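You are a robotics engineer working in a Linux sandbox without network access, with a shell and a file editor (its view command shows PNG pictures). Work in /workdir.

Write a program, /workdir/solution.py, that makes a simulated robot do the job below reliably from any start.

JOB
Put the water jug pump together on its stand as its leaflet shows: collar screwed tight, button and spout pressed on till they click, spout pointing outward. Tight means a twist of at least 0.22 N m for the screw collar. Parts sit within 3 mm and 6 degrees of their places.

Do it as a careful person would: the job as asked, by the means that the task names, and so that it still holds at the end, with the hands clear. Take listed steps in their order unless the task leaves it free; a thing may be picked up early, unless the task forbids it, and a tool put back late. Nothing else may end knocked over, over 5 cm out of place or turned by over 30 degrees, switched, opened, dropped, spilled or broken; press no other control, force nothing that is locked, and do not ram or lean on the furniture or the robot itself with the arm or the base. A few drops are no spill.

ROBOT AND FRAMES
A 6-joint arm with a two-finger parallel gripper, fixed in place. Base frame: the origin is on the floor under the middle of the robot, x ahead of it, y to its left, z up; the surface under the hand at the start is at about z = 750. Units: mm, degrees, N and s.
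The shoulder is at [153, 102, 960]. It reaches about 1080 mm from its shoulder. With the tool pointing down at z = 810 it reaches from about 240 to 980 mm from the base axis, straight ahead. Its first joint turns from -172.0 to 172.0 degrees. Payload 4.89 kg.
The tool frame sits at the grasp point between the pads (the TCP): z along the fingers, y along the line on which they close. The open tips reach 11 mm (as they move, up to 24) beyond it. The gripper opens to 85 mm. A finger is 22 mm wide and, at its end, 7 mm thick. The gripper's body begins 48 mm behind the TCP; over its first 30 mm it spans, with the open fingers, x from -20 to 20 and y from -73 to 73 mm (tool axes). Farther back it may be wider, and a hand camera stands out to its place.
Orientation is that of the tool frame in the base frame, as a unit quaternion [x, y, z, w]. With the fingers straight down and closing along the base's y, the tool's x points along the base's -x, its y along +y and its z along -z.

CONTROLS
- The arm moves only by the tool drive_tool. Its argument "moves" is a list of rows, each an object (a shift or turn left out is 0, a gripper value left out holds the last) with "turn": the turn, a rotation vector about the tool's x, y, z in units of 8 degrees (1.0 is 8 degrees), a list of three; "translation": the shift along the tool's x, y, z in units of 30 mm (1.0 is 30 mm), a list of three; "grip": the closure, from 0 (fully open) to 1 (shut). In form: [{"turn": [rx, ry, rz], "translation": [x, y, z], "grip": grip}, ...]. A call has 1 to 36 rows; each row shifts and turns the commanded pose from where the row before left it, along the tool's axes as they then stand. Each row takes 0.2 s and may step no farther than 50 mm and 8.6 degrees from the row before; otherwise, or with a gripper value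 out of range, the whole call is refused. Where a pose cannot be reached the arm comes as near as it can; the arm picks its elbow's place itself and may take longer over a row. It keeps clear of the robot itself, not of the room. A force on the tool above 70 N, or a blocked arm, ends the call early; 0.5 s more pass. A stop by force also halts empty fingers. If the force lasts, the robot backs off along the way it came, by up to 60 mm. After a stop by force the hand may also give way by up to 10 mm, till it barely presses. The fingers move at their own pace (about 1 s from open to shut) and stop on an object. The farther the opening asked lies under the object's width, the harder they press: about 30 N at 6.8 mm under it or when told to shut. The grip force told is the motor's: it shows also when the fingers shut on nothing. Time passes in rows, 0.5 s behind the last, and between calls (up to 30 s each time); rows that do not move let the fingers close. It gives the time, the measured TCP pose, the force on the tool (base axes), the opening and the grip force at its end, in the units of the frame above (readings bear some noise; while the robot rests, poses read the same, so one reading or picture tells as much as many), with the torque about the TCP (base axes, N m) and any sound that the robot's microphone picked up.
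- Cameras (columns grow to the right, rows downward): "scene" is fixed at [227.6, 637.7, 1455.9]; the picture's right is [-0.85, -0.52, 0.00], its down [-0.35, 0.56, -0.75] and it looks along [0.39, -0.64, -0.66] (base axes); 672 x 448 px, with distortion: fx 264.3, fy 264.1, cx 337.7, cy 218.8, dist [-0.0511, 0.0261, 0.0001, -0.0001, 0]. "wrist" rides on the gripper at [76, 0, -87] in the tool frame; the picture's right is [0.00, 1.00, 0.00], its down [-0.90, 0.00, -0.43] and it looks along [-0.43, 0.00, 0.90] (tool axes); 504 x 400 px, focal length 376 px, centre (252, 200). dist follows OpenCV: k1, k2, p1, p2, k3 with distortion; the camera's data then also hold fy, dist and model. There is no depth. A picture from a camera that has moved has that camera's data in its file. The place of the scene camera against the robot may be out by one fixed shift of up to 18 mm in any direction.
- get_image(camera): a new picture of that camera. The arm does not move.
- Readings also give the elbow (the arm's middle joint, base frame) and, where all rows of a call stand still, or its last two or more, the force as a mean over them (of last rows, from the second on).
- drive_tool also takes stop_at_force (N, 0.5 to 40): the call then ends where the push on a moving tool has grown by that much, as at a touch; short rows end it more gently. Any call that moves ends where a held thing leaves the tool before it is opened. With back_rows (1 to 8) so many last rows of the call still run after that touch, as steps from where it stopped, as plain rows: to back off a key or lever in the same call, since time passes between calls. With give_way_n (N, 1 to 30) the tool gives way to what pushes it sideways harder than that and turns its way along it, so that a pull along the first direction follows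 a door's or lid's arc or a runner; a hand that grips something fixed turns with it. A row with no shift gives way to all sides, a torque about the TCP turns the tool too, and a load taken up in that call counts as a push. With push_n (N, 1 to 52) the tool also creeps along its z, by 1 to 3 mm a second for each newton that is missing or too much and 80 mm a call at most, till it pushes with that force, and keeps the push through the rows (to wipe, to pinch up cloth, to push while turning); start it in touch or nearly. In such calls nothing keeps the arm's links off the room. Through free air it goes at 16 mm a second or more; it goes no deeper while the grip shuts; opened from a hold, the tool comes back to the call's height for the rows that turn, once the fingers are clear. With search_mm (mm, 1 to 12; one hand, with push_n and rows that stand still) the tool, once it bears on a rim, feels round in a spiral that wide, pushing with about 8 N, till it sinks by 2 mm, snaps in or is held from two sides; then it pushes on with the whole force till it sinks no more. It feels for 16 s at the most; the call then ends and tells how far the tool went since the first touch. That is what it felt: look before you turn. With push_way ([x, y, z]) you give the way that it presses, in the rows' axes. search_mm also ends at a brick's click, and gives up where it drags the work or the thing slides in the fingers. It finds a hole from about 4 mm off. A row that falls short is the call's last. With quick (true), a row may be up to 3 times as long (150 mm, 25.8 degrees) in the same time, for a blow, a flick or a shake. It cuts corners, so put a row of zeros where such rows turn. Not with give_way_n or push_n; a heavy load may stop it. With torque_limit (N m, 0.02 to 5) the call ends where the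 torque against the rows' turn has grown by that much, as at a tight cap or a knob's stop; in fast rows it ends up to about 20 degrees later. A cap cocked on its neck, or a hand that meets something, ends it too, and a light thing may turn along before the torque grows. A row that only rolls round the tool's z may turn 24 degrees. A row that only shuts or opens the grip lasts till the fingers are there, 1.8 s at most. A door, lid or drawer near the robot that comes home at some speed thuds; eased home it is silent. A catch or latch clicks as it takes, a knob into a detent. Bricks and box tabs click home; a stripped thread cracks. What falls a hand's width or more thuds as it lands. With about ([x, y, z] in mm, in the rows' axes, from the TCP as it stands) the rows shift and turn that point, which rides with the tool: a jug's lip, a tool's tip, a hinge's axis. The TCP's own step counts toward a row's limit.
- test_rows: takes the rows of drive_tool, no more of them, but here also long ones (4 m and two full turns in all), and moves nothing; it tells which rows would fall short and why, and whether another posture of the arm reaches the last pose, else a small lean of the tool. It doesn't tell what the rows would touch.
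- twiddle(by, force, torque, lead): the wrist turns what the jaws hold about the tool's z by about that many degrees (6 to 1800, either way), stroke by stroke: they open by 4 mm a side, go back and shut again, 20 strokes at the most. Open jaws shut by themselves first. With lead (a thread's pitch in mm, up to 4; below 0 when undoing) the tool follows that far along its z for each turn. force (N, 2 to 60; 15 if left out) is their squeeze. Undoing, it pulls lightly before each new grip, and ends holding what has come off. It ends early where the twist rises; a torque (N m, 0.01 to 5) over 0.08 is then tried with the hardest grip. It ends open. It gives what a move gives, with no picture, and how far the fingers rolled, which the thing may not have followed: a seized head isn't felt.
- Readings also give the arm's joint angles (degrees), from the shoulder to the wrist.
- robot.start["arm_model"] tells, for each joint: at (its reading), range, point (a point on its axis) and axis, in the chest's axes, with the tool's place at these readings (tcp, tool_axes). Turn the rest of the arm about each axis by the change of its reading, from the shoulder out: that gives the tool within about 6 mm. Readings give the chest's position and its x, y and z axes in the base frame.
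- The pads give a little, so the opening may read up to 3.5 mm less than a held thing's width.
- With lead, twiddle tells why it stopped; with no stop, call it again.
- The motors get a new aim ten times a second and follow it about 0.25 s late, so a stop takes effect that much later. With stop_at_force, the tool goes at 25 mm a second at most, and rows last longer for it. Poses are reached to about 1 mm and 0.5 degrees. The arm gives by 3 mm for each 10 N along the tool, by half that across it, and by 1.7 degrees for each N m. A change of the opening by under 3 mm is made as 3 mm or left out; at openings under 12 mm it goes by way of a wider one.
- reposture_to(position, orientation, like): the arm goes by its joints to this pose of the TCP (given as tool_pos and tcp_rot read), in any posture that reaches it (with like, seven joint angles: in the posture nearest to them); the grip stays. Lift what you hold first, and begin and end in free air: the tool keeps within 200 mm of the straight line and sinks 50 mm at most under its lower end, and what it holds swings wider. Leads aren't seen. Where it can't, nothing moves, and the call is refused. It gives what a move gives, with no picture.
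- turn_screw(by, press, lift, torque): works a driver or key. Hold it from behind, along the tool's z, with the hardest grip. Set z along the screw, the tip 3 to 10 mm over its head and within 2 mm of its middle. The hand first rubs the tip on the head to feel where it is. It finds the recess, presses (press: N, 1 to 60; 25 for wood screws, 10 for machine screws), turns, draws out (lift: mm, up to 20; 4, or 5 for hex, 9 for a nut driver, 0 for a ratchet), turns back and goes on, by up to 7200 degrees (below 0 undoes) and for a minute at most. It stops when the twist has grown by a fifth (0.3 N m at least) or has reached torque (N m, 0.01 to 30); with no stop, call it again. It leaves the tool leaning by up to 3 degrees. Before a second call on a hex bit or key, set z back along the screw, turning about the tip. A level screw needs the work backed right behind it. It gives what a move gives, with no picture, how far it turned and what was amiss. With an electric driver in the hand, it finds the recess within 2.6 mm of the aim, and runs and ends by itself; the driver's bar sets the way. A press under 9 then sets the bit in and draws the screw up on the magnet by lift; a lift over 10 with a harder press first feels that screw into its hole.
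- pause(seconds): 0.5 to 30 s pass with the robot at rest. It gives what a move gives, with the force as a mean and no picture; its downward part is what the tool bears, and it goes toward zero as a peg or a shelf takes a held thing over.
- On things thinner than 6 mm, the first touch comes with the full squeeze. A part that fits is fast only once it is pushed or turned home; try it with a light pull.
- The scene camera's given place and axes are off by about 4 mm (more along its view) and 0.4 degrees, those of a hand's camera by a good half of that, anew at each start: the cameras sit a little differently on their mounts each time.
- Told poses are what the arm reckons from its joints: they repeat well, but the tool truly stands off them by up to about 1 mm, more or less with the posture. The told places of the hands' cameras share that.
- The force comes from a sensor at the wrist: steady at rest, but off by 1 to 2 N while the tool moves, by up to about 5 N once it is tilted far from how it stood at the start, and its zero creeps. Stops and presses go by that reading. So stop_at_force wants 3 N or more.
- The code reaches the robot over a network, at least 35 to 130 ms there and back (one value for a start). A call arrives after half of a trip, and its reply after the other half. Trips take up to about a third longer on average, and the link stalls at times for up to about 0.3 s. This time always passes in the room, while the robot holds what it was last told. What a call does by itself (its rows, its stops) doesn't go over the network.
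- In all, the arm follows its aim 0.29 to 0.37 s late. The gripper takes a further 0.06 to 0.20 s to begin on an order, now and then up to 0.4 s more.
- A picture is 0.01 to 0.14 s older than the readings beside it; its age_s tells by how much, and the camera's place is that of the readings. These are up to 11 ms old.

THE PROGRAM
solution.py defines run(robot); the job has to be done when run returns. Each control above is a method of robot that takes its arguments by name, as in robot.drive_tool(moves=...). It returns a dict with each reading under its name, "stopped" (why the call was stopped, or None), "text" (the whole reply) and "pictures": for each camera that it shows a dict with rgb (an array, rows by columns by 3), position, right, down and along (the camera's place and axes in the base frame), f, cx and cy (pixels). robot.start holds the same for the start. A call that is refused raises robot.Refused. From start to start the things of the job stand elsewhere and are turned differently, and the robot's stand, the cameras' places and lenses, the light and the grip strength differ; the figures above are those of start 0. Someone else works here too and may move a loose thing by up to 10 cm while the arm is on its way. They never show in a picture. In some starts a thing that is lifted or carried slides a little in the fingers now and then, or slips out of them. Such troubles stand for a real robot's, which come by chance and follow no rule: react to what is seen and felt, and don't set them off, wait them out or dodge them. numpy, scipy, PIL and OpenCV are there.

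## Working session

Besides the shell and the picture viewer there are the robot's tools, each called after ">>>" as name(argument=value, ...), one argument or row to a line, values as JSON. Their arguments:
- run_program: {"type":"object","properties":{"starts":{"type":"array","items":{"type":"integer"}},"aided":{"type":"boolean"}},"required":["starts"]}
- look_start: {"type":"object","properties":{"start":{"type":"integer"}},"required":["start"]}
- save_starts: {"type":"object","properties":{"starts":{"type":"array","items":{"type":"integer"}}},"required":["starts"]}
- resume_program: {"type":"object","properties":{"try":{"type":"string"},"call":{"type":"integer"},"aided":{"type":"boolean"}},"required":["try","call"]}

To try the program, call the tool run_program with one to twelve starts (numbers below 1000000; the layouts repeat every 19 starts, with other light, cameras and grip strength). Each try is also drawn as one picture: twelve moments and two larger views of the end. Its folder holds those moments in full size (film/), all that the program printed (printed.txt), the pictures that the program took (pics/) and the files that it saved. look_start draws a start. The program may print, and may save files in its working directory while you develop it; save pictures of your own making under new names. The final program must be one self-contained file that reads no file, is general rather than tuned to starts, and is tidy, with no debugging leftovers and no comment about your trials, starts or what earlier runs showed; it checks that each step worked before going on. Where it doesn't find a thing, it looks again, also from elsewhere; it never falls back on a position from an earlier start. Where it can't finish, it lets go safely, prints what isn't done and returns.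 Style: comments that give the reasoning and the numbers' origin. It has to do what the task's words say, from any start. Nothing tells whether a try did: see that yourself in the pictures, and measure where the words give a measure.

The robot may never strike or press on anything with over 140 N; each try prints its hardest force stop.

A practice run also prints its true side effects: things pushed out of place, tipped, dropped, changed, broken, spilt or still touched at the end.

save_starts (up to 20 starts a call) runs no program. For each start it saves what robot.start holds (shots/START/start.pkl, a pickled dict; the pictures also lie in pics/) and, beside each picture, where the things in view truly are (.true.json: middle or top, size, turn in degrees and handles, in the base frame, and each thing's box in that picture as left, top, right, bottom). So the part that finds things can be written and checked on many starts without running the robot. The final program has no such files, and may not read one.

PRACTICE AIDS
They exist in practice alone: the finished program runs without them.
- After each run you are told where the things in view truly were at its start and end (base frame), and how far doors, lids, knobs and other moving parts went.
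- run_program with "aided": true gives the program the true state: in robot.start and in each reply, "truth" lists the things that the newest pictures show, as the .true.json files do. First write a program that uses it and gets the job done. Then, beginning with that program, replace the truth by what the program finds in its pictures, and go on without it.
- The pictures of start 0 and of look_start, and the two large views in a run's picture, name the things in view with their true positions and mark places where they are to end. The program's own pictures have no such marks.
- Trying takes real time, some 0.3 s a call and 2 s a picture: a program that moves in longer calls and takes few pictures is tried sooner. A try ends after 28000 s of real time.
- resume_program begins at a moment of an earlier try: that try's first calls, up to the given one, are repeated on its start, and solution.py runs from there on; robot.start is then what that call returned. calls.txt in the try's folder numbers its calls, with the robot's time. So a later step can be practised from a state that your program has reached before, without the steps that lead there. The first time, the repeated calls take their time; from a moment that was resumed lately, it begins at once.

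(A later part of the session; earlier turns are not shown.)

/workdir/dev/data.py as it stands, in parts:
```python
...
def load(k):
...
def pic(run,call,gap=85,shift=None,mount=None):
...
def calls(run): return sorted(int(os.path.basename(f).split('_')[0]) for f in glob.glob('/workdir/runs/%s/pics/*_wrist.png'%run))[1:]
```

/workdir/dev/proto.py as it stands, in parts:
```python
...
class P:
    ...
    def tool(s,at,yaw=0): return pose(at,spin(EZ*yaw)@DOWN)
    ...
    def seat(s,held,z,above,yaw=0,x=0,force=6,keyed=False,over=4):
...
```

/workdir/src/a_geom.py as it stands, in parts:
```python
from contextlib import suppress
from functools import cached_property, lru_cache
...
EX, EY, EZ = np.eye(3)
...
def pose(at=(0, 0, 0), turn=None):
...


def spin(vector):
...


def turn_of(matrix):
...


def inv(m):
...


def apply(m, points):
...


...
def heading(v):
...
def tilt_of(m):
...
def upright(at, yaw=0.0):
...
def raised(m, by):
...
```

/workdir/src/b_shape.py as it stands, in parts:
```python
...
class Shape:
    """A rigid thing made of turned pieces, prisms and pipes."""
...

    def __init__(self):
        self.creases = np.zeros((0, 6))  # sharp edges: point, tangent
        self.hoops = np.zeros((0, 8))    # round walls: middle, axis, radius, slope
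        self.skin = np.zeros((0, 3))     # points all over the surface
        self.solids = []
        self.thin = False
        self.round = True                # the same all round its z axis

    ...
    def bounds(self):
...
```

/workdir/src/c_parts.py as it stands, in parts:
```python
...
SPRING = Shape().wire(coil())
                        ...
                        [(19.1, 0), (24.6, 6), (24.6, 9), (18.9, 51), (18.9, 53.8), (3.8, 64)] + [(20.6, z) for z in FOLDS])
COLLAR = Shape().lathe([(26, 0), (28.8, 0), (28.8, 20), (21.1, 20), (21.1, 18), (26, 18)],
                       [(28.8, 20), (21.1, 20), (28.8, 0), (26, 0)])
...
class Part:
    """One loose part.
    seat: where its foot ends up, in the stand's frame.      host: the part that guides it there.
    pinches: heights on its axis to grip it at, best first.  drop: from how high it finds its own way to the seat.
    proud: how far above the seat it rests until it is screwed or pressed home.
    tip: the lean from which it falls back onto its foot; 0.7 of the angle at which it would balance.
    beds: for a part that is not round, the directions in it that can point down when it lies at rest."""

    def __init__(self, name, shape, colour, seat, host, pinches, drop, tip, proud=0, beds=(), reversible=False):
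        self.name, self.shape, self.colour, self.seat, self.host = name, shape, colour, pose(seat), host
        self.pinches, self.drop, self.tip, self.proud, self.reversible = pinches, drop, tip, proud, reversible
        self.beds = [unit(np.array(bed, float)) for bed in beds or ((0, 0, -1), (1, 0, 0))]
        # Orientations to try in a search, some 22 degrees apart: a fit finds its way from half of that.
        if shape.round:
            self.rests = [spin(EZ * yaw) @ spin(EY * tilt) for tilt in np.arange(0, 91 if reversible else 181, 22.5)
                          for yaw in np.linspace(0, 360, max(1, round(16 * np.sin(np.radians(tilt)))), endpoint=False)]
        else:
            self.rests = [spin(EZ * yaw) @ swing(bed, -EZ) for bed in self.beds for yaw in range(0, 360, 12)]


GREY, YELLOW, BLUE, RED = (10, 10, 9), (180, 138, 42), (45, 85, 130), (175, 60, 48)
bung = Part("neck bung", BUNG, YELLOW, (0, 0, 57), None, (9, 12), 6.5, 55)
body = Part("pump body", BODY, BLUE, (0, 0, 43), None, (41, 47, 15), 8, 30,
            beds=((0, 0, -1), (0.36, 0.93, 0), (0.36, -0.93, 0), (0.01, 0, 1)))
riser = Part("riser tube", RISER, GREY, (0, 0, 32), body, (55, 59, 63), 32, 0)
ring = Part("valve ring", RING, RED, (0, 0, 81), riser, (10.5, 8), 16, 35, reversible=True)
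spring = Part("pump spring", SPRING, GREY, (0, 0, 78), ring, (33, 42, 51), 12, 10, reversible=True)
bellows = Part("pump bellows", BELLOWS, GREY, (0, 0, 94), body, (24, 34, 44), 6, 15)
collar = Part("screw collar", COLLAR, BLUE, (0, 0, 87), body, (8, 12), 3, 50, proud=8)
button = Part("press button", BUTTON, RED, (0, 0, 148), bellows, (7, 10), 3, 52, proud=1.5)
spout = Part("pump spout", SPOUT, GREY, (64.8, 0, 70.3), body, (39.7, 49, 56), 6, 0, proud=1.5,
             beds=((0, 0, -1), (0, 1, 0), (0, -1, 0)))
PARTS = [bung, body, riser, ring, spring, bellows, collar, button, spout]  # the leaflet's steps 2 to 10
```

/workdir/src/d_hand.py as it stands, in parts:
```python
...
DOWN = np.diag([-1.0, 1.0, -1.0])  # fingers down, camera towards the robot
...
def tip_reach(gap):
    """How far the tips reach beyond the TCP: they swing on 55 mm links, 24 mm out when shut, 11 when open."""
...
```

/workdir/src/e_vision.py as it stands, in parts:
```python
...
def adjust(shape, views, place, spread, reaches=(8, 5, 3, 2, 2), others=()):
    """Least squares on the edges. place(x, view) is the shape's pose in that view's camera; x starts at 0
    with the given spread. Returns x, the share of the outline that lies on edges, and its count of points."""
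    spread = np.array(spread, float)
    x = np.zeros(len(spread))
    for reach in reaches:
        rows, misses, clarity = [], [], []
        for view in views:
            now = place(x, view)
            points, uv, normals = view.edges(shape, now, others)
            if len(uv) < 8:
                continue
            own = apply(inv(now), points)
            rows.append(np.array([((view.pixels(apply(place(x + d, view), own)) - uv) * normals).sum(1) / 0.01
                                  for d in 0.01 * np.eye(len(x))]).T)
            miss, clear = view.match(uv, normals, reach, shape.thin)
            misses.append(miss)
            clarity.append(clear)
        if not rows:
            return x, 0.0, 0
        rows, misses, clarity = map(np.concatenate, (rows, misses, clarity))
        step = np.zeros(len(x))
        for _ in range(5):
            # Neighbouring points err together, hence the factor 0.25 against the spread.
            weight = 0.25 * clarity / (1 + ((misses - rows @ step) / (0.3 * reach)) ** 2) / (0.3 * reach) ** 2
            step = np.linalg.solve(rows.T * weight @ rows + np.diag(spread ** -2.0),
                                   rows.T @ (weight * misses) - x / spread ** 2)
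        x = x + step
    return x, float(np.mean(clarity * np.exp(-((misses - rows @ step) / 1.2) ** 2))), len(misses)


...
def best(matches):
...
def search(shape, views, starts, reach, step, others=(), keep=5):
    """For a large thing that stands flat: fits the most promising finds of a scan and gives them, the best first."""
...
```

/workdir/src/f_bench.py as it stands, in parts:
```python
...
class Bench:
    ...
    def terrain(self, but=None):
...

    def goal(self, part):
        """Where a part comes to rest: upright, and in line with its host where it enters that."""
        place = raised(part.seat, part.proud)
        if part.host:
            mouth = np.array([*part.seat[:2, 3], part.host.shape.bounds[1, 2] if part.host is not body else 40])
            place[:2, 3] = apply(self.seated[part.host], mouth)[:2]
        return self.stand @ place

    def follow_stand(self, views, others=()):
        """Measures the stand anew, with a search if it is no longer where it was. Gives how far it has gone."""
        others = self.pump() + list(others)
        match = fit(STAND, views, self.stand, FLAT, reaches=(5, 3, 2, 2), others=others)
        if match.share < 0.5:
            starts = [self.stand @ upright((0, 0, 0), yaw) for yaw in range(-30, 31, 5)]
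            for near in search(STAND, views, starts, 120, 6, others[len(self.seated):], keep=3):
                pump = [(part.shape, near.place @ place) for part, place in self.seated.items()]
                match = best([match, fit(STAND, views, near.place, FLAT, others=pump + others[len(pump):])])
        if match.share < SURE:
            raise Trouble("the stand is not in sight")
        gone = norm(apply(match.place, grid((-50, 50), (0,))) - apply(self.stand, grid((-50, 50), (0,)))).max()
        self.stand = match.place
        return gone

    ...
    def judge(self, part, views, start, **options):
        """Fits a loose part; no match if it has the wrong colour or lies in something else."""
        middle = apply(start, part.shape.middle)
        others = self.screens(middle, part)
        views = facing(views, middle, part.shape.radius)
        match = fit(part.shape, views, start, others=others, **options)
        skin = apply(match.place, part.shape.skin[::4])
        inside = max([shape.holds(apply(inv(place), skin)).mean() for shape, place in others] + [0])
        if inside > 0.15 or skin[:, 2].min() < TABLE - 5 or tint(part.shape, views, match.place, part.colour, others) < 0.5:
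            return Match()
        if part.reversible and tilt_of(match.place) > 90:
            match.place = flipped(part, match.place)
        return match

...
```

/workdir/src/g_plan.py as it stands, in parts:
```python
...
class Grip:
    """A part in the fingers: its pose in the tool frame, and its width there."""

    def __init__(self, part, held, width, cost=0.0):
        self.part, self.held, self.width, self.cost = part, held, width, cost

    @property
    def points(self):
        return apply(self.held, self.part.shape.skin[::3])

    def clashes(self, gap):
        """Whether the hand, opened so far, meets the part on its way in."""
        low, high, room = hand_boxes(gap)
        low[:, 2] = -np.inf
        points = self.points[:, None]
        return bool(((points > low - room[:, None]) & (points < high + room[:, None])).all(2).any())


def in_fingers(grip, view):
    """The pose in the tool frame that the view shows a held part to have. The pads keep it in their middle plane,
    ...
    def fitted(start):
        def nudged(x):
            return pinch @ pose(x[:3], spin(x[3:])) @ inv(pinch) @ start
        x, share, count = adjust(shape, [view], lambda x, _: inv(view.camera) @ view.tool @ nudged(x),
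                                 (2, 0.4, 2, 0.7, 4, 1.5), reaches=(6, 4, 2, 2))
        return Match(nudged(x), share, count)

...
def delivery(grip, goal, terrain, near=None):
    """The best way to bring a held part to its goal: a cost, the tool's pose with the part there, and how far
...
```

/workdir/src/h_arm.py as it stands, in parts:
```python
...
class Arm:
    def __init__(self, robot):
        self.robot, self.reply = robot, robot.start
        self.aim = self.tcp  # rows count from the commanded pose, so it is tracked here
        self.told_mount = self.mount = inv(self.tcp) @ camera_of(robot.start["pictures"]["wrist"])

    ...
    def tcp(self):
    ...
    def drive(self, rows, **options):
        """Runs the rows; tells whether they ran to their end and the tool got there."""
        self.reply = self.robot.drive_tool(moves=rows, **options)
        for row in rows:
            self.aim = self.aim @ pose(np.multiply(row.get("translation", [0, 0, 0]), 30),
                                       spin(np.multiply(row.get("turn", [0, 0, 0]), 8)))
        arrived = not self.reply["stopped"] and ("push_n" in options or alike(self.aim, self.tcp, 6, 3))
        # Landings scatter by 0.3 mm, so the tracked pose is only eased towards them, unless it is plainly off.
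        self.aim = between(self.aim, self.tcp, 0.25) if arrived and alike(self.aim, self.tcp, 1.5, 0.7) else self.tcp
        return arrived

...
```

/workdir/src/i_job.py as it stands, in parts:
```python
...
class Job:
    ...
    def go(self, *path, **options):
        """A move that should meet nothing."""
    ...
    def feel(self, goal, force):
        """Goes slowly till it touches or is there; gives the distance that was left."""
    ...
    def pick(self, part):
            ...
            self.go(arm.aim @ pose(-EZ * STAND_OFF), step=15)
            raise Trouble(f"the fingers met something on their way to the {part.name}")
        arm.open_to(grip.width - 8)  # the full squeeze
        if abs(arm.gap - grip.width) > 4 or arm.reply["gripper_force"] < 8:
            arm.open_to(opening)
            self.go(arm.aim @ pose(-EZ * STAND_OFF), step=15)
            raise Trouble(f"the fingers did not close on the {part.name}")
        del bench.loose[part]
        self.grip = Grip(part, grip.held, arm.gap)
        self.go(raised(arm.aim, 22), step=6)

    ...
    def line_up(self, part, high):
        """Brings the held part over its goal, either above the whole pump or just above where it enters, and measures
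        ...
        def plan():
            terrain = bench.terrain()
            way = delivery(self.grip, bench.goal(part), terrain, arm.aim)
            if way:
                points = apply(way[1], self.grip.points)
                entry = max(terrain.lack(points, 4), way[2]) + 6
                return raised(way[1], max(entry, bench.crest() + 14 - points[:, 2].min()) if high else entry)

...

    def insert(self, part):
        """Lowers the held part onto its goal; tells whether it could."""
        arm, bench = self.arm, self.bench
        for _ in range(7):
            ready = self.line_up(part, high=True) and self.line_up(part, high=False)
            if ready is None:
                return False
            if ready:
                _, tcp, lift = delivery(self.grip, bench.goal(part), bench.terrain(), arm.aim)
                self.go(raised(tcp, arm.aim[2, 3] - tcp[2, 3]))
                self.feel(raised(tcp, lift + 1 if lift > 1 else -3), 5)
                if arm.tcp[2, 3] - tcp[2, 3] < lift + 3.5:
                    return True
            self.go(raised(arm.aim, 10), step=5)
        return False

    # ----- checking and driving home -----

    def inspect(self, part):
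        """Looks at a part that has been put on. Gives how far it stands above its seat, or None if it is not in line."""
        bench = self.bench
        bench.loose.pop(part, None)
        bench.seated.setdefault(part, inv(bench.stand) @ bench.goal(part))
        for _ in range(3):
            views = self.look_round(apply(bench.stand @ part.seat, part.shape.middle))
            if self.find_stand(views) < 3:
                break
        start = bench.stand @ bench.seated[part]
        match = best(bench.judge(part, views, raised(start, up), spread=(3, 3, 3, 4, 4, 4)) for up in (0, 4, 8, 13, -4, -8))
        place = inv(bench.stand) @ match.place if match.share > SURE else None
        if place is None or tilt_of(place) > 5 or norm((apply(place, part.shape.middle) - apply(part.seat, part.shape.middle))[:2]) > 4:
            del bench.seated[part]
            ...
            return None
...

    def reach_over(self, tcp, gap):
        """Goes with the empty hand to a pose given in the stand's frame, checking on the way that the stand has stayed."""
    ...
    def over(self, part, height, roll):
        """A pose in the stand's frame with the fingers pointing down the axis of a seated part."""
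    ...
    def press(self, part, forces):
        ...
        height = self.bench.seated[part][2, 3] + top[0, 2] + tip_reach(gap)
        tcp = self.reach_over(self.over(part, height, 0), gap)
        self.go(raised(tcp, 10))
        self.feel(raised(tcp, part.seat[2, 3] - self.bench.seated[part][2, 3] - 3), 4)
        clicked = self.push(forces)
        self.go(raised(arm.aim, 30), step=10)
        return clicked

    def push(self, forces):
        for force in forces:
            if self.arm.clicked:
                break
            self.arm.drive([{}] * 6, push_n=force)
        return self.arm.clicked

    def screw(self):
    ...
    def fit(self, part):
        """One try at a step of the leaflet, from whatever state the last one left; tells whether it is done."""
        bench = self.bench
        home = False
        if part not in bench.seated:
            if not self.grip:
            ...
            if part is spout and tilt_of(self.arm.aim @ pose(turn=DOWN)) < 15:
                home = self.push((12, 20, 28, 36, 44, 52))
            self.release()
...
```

View /workdir/pics/a.png

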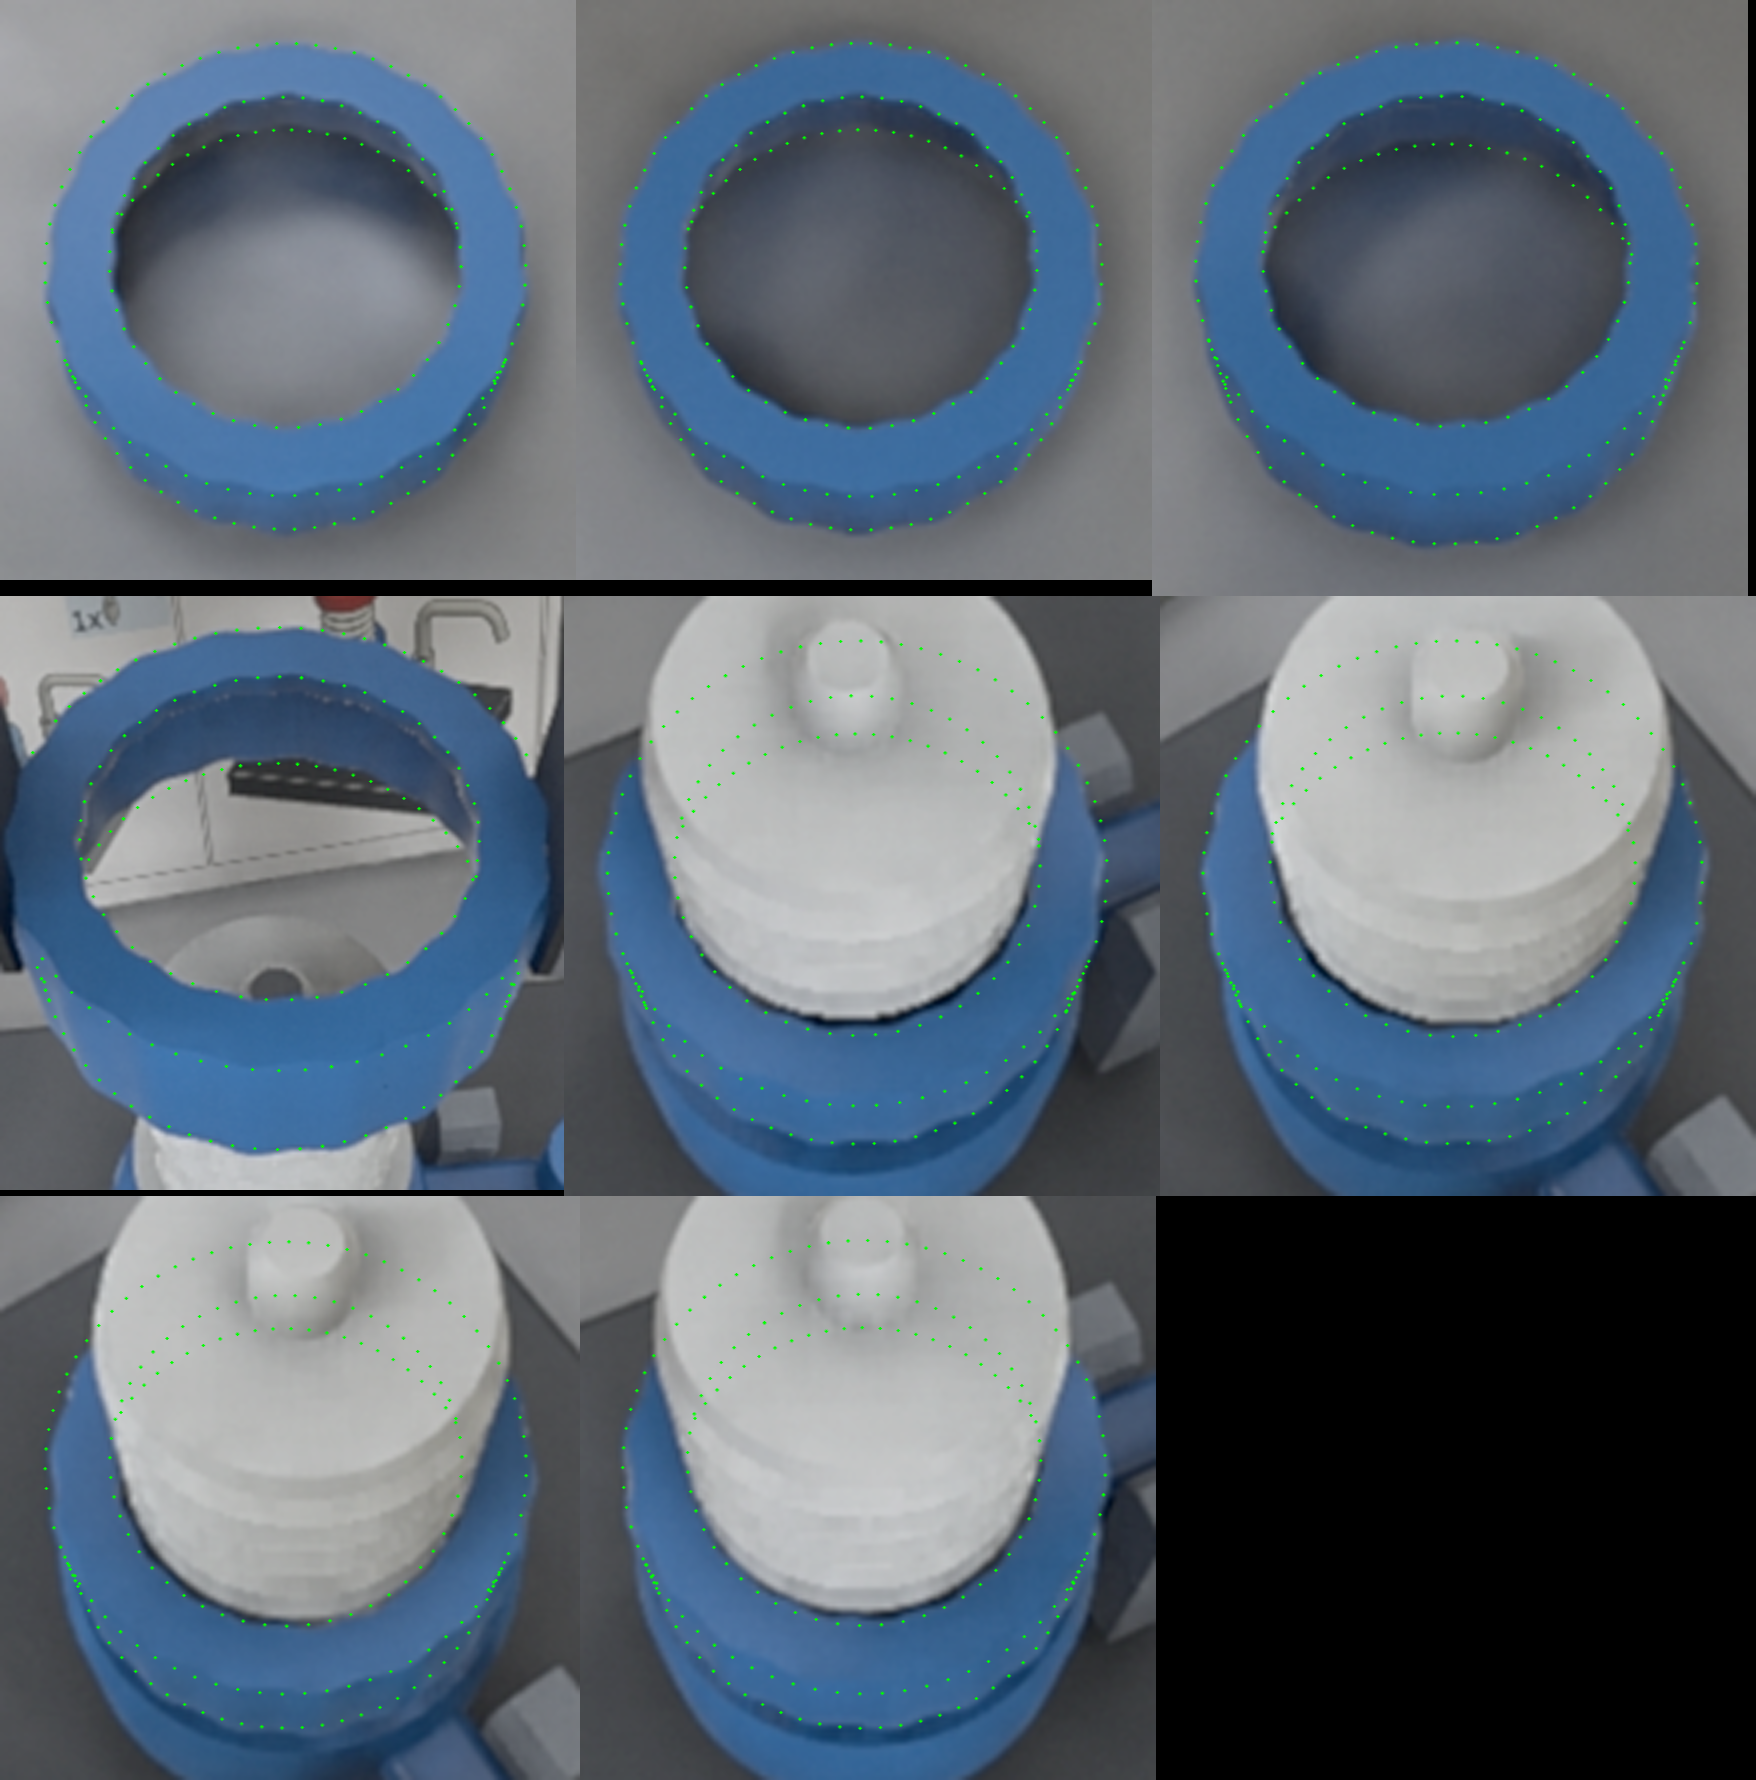

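```bash
cd /workdir && cat > dev/ed.py <<'E'
def edit(name,*pairs):
    p='/workdir/src/'+name; s=open(p).read()
    for a,b in zip(pairs[::2],pairs[1::2]):
        assert s.count(a)==1,(name,s.count(a),a)
        s=s.replace(a,b)
    open(p,'w').write(s)
def between(name,a,b,new):
    p='/workdir/src/'+name; s=open(p).read(); i=s.index(a); j=s.index(b,i) if b else len(s)
    open(p,'w').write(s[:i]+new+s[j:])
E
python3 - <<'E'
exec(open('/workdir/dev/ed.py').read())
edit('b_shape.py','''    def __init__(self):
        self.creases''','''    def __init__(self, rough=0.0):
        self.rough = rough               # how far flutes and ribs stand out of the shape
        self.creases''')
edit('c_parts.py','COLLAR = Shape()','COLLAR = Shape(rough=0.6)',
'''host: the part that guides it there.''','''hosts: the parts that guide it there, first to last.''',
'colour, seat, host, pinches','colour, seat, hosts, pinches','self.seat, self.host = name, shape, colour, pose(seat), host','self.seat, self.hosts = name, shape, colour, pose(seat), hosts',
'(0, 0, 57), None,','(0, 0, 57), (),','(0, 0, 43), None,','(0, 0, 43), (),','(0, 0, 32), body,','(0, 0, 32), (body,),','(0, 0, 81), riser,','(0, 0, 81), (riser,),',
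'(0, 0, 78), ring,','(0, 0, 78), (ring,),','(0, 0, 94), body,','(0, 0, 94), (spring, body),','(0, 0, 87), body,','(0, 0, 87), (bellows, body),','(0, 0, 148), bellows,','(0, 0, 148), (bellows,),','70.3), body,','70.3), (body,),')
edit('e_vision.py','''        rows, misses, clarity = [], [], []
''','''        rows, misses, clarity, rough = [], [], [], []
''','''            miss, clear = view.match(uv, normals, reach, shape.thin)
''','''            rough.append(shape.rough * view.f / points[:, 2])
            miss, clear = view.match(uv, normals, reach + round(rough[-1].mean()), shape.thin)
''','''        rows, misses, clarity = map(np.concatenate, (rows, misses, clarity))
        step = np.zeros(len(x))
''','''        rows, misses, clarity, rough = map(np.concatenate, (rows, misses, clarity, rough))
        step, scatter = np.zeros(len(x)), np.hypot(0.3 * reach, rough)
''','''            weight = 0.25 * clarity / (1 + ((misses - rows @ step) / (0.3 * reach)) ** 2) / (0.3 * reach) ** 2
''','''            weight = 0.25 * clarity / (scatter ** 2 + (misses - rows @ step) ** 2)
''','''np.exp(-((misses - rows @ step) / 1.2) ** 2)''','''np.exp(-((misses - rows @ step) / np.hypot(1.2, rough)) ** 2)''')
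between('f_bench.py','    def goal(self','    def follow_stand','''    def goal(self, part, host=-1):
        """Where a part comes to rest, upright and in line with the top of one of its hosts."""
        place = raised(part.seat, part.proud)
        if part.hosts:
            host = part.hosts[host]
            mouth = [*part.seat[:2, 3], 40 if host is body else host.shape.bounds[1, 2]]
            place[:2, 3] = apply(self.seated[host], mouth)[:2]
        return self.stand @ place

''')
edit('f_bench.py','''        match = fit(part.shape, views, start, others=others, **options)
''','''        match = fit(part.shape, views, start, others=others, **options)
        if part.shape.thin and match.share > 0.2:  # a coil fits fairly well in any turn, but truly only in one
            match = best([match] + [fit(part.shape, views, start @ upright((0, 0, 0), turn), others=others, **options)
                                    for turn in range(60, 360, 60)])
''')
edit('g_plan.py','''            return pinch @ pose(x[:3], spin(x[3:])) @ inv(pinch) @ start
''','''            return pinch @ pose(x[:3], spin(x[3:6])) @ inv(pinch) @ start @ upright((0, 0, 0), x[6])
''','(2, 0.4, 2, 0.7, 4, 1.5), reaches','(2, 0.4, 2, 0.7, 4, 0.7, 8), reaches')
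edit('h_arm.py','''        self.told_mount = self.mount''','''        self.clicks = 0      # how many have been heard
        self.told_mount = self.mount''','''    @property
    def clicked(self):
        return any(line.startswith("heard") and ("snap" in line or "click" in line) for line in self.reply["text"].splitlines())

''','','''        for row in rows:
            self.aim''','''        self.clicks += bool(re.search(r"heard:.*(snap|click)", self.reply["text"]))
        for row in rows:
            self.aim''')
edit('a_geom.py','from contextlib','import re\nfrom contextlib')
edit('i_job.py','''        self.grip = Grip(part, grip.held, arm.gap)
''','''        own_turn = heading((inv(tcp @ grip.held) @ together.place)[:3, 0])
        self.grip = Grip(part, grip.held @ upright((0, 0, 0), own_turn), arm.gap)
''','''            way = delivery(self.grip, bench.goal(part), terrain, arm.aim)
''','''            way = delivery(self.grip, bench.goal(part, 0), terrain, arm.aim)
''')
between('i_job.py','    def insert(self','    # ----- checking','''    def lower(self, part):
        """Goes from the part's first host straight down to its last. Where it catches on a rim,
        it tries again from points all round, 1.3 and then 2.4 mm off. Tells whether it got there."""
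        arm, bench = self.arm, self.bench
        ways = [delivery(self.grip, bench.goal(part, host), bench.terrain(), arm.aim) for host in (0, -1)]
        if None in ways:
            return False
        (_, first, _), (_, tcp, lift) = ways
        top = raised(first, arm.aim[2, 3] - first[2, 3])
        end = raised(tcp, lift + 1 if lift > 1 else -3)
        self.go(top)
        self.feel(end, 5)
        for shift in [spin(EZ * turn) @ EX * off for off in (1.3, 2.4) for turn in (0, 180, 60, 240, 120, 300)]:
            if arm.tcp[2, 3] - tcp[2, 3] < lift + 3.5:
                return True
            back = raised(arm.aim, 3)
            self.go(back, pose(shift) @ between(top, end, (top[2, 3] - back[2, 3]) / (top[2, 3] - end[2, 3])))
            self.feel(end, 5)
        return False

    def insert(self, part):
        """Brings the held part onto its goal; tells whether it could."""
        tries = 0
        for _ in range(7):
            ready = self.line_up(part, high=True) and self.line_up(part, high=False)
            if ready and self.lower(part):
                return True
            tries += bool(ready)
            if ready is None or tries == 2:
                break
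            self.go(raised(self.arm.aim, 10), step=5)
        return False

''')
edit('i_job.py','''        start = bench.stand @ bench.seated[part]
        match = best(bench.judge(part, views, raised(start, up), spread=(3, 3, 3, 4, 4, 4)) for up in (0, 4, 8, 13, -4, -8))
''','''        # Little of a seated part shows, so it is taken to stand upright unless a lean fits plainly better.
        start = bench.stand @ upright(bench.seated[part][:3, 3], heading(bench.seated[part][:3, 0]))
        match = best(bench.judge(part, views, raised(start, up), spread=(2, 2, 3, 0.03, 0.03, 12), reaches=(6, 4, 2, 2))
                     for up in (0, 4, 8, 13, -4, -8))
        leaning = bench.judge(part, views, match.place if match.count else start)
        if leaning.merit > 1.2 * match.merit + 0.1:
            match = leaning
''','''        clicked = self.push(forces)
''','''        clicked = self.push(forces, clicks)
''','''        tcp = self.reach_over(self.over(part, height, 0), gap)
''','''        tcp, clicks = self.reach_over(self.over(part, height, 0), gap), arm.clicks
''','''    def push(self, forces):
        for force in forces:
            if self.arm.clicked:
                break
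            self.arm.drive([{}] * 6, push_n=force)
        return self.arm.clicked
''','''    def push(self, forces, clicks):
        """Pushes along the fingers with one force after the other, until more than so many clicks have been heard."""
        for force in forces:
            if self.arm.clicks == clicks:
                self.arm.drive([{}] * 6, push_n=force)
        return self.arm.clicks > clicks
''','''        home = False
''','''        home, clicks = False, self.arm.clicks
''','self.push((12, 20, 28, 36, 44, 52))','self.push((12, 20, 28, 36, 44, 52), clicks)')
E
cat > /tmp/t.py <<'E'
exec(open('/workdir/dev/data.py').read())
R='028_start14'; C=calls(R); st,mo=pickle.load(open('/tmp/m28.pkl','rb'))
g=Grip(collar,pose((0,0,tip_reach(58)+4),DOWN),58)
for n in (121,122,123,124):
    v=pic(R,C[n-1],58,mount=mo); r=in_fingers(g,v); print(n,(r-g.held)[:3,3],turn_of(r@inv(g.held)),fit(COLLAR,[v],v.tool@r,(.1,)*6,reaches=(2,)).share)
b=Bench(upright((877,85,750),-90)); b.stand=st; b.seated={p:pose((.8,1,0))@p.seat for p in PARTS[:6]}
for ns,z in (((125,126),95),((128,129),95)):
    V=[pic(R,C[n-1],mount=mo) for n in ns]; b.follow_stand(V); start=b.stand@pose((.8,1,z))
    for up in (0,4,8,13,-4,-8):
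        m=b.judge(collar,V,raised(start,up),spread=(2,2,3,.03,.03,12),reaches=(6,4,2,2))
        if m.count: l=b.judge(collar,V,m.place); print(up,(inv(b.stand)@m.place)[:3,3],'%.2f %.2f'%(m.share,m.merit),'free %.2f %.2f'%(l.share,l.merit),l.count and tilt_of(l.place))
V=[pic(R,C[n-1],mount=mo) for n in (66,67)]
for turn in range(0,360,45):
    m=fit(SPRING,V,upright((458.5,114.4,750),turn)); print(turn,m.place[:3,3],round(heading(m.place[:3,0])),round(tilt_of(m.place),1),round(m.share,2))
E
python3 /tmp/t.py
```

```text
121 [ 0.99  0.14 -0.96] [-0.02  1.28  0.  ] 0.7361601779850124
122 [ 0.83  0.11 -0.9 ] [-0.06  1.    0.02] 0.7017111332205112
123 [ 0.68  0.11 -0.87] [0.02 0.55 0.27] 0.7142947525308605
124 [ 0.57  0.07 -0.78] [-0.    0.48  0.15] 0.6870416329706635
0 [ 0.08  0.84 95.22] 0.59 2.31 free 0.64 2.58 5.388807162578132
4 [ 0.09  0.75 95.76] 0.59 2.30 free 0.64 2.58 5.35059787778943
8 [ 0.23  0.56 97.02] 0.58 2.24 free 0.65 2.61 5.120165859044685
13 [  1.35   0.28 106.05] 0.39 1.28 free 0.64 2.59 5.003867488853498
-4 [ 0.01  0.92 94.53] 0.60 2.36 free 0.64 2.57 5.385873966893758
-8 [-0.05  1.   94.07] 0.60 2.34 free 0.64 2.57 5.383574337445794
0 [ 0.93  0.21 89.94] 0.58 2.25 free 0.66 2.66 6.24594295189165
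4 [ 1.08 -0.32 93.19] 0.55 2.09 free 0.66 2.64 6.085071323131426
8 [  0.47   0.26 102.09] 0.36 1.10 free 0.65 2.60 5.5219028417030644
13 [  0.83   1.02 108.07] 0.38 1.22 free 0.44 1.55 4.946229047657331
-4 [ 0.83  0.4  88.2 ] 0.61 2.37 free 0.66 2.68 6.475740042005126
-8 [ 0.78  0.5  87.33] 0.62 2.41 free 0.66 2.67 6.328203255824767
0 [458.52 114.38 749.36] -7 0.1 0.63
45 [458.67 114.3  750.27] 39 0.1 0.63
90 [459.08 114.52 751.27] 99 1.0 0.62
135 [457.82 114.39 751.12] 135 0.3 0.62
180 [458.34 114.16 749.6 ] 172 0.3 0.62
225 [458.81 114.26 749.64] -139 0.6 0.6
270 [458.55 114.51 749.95] -88 0.6 0.61
315 [458.3  114.51 749.7 ] -45 0.1 0.63
```

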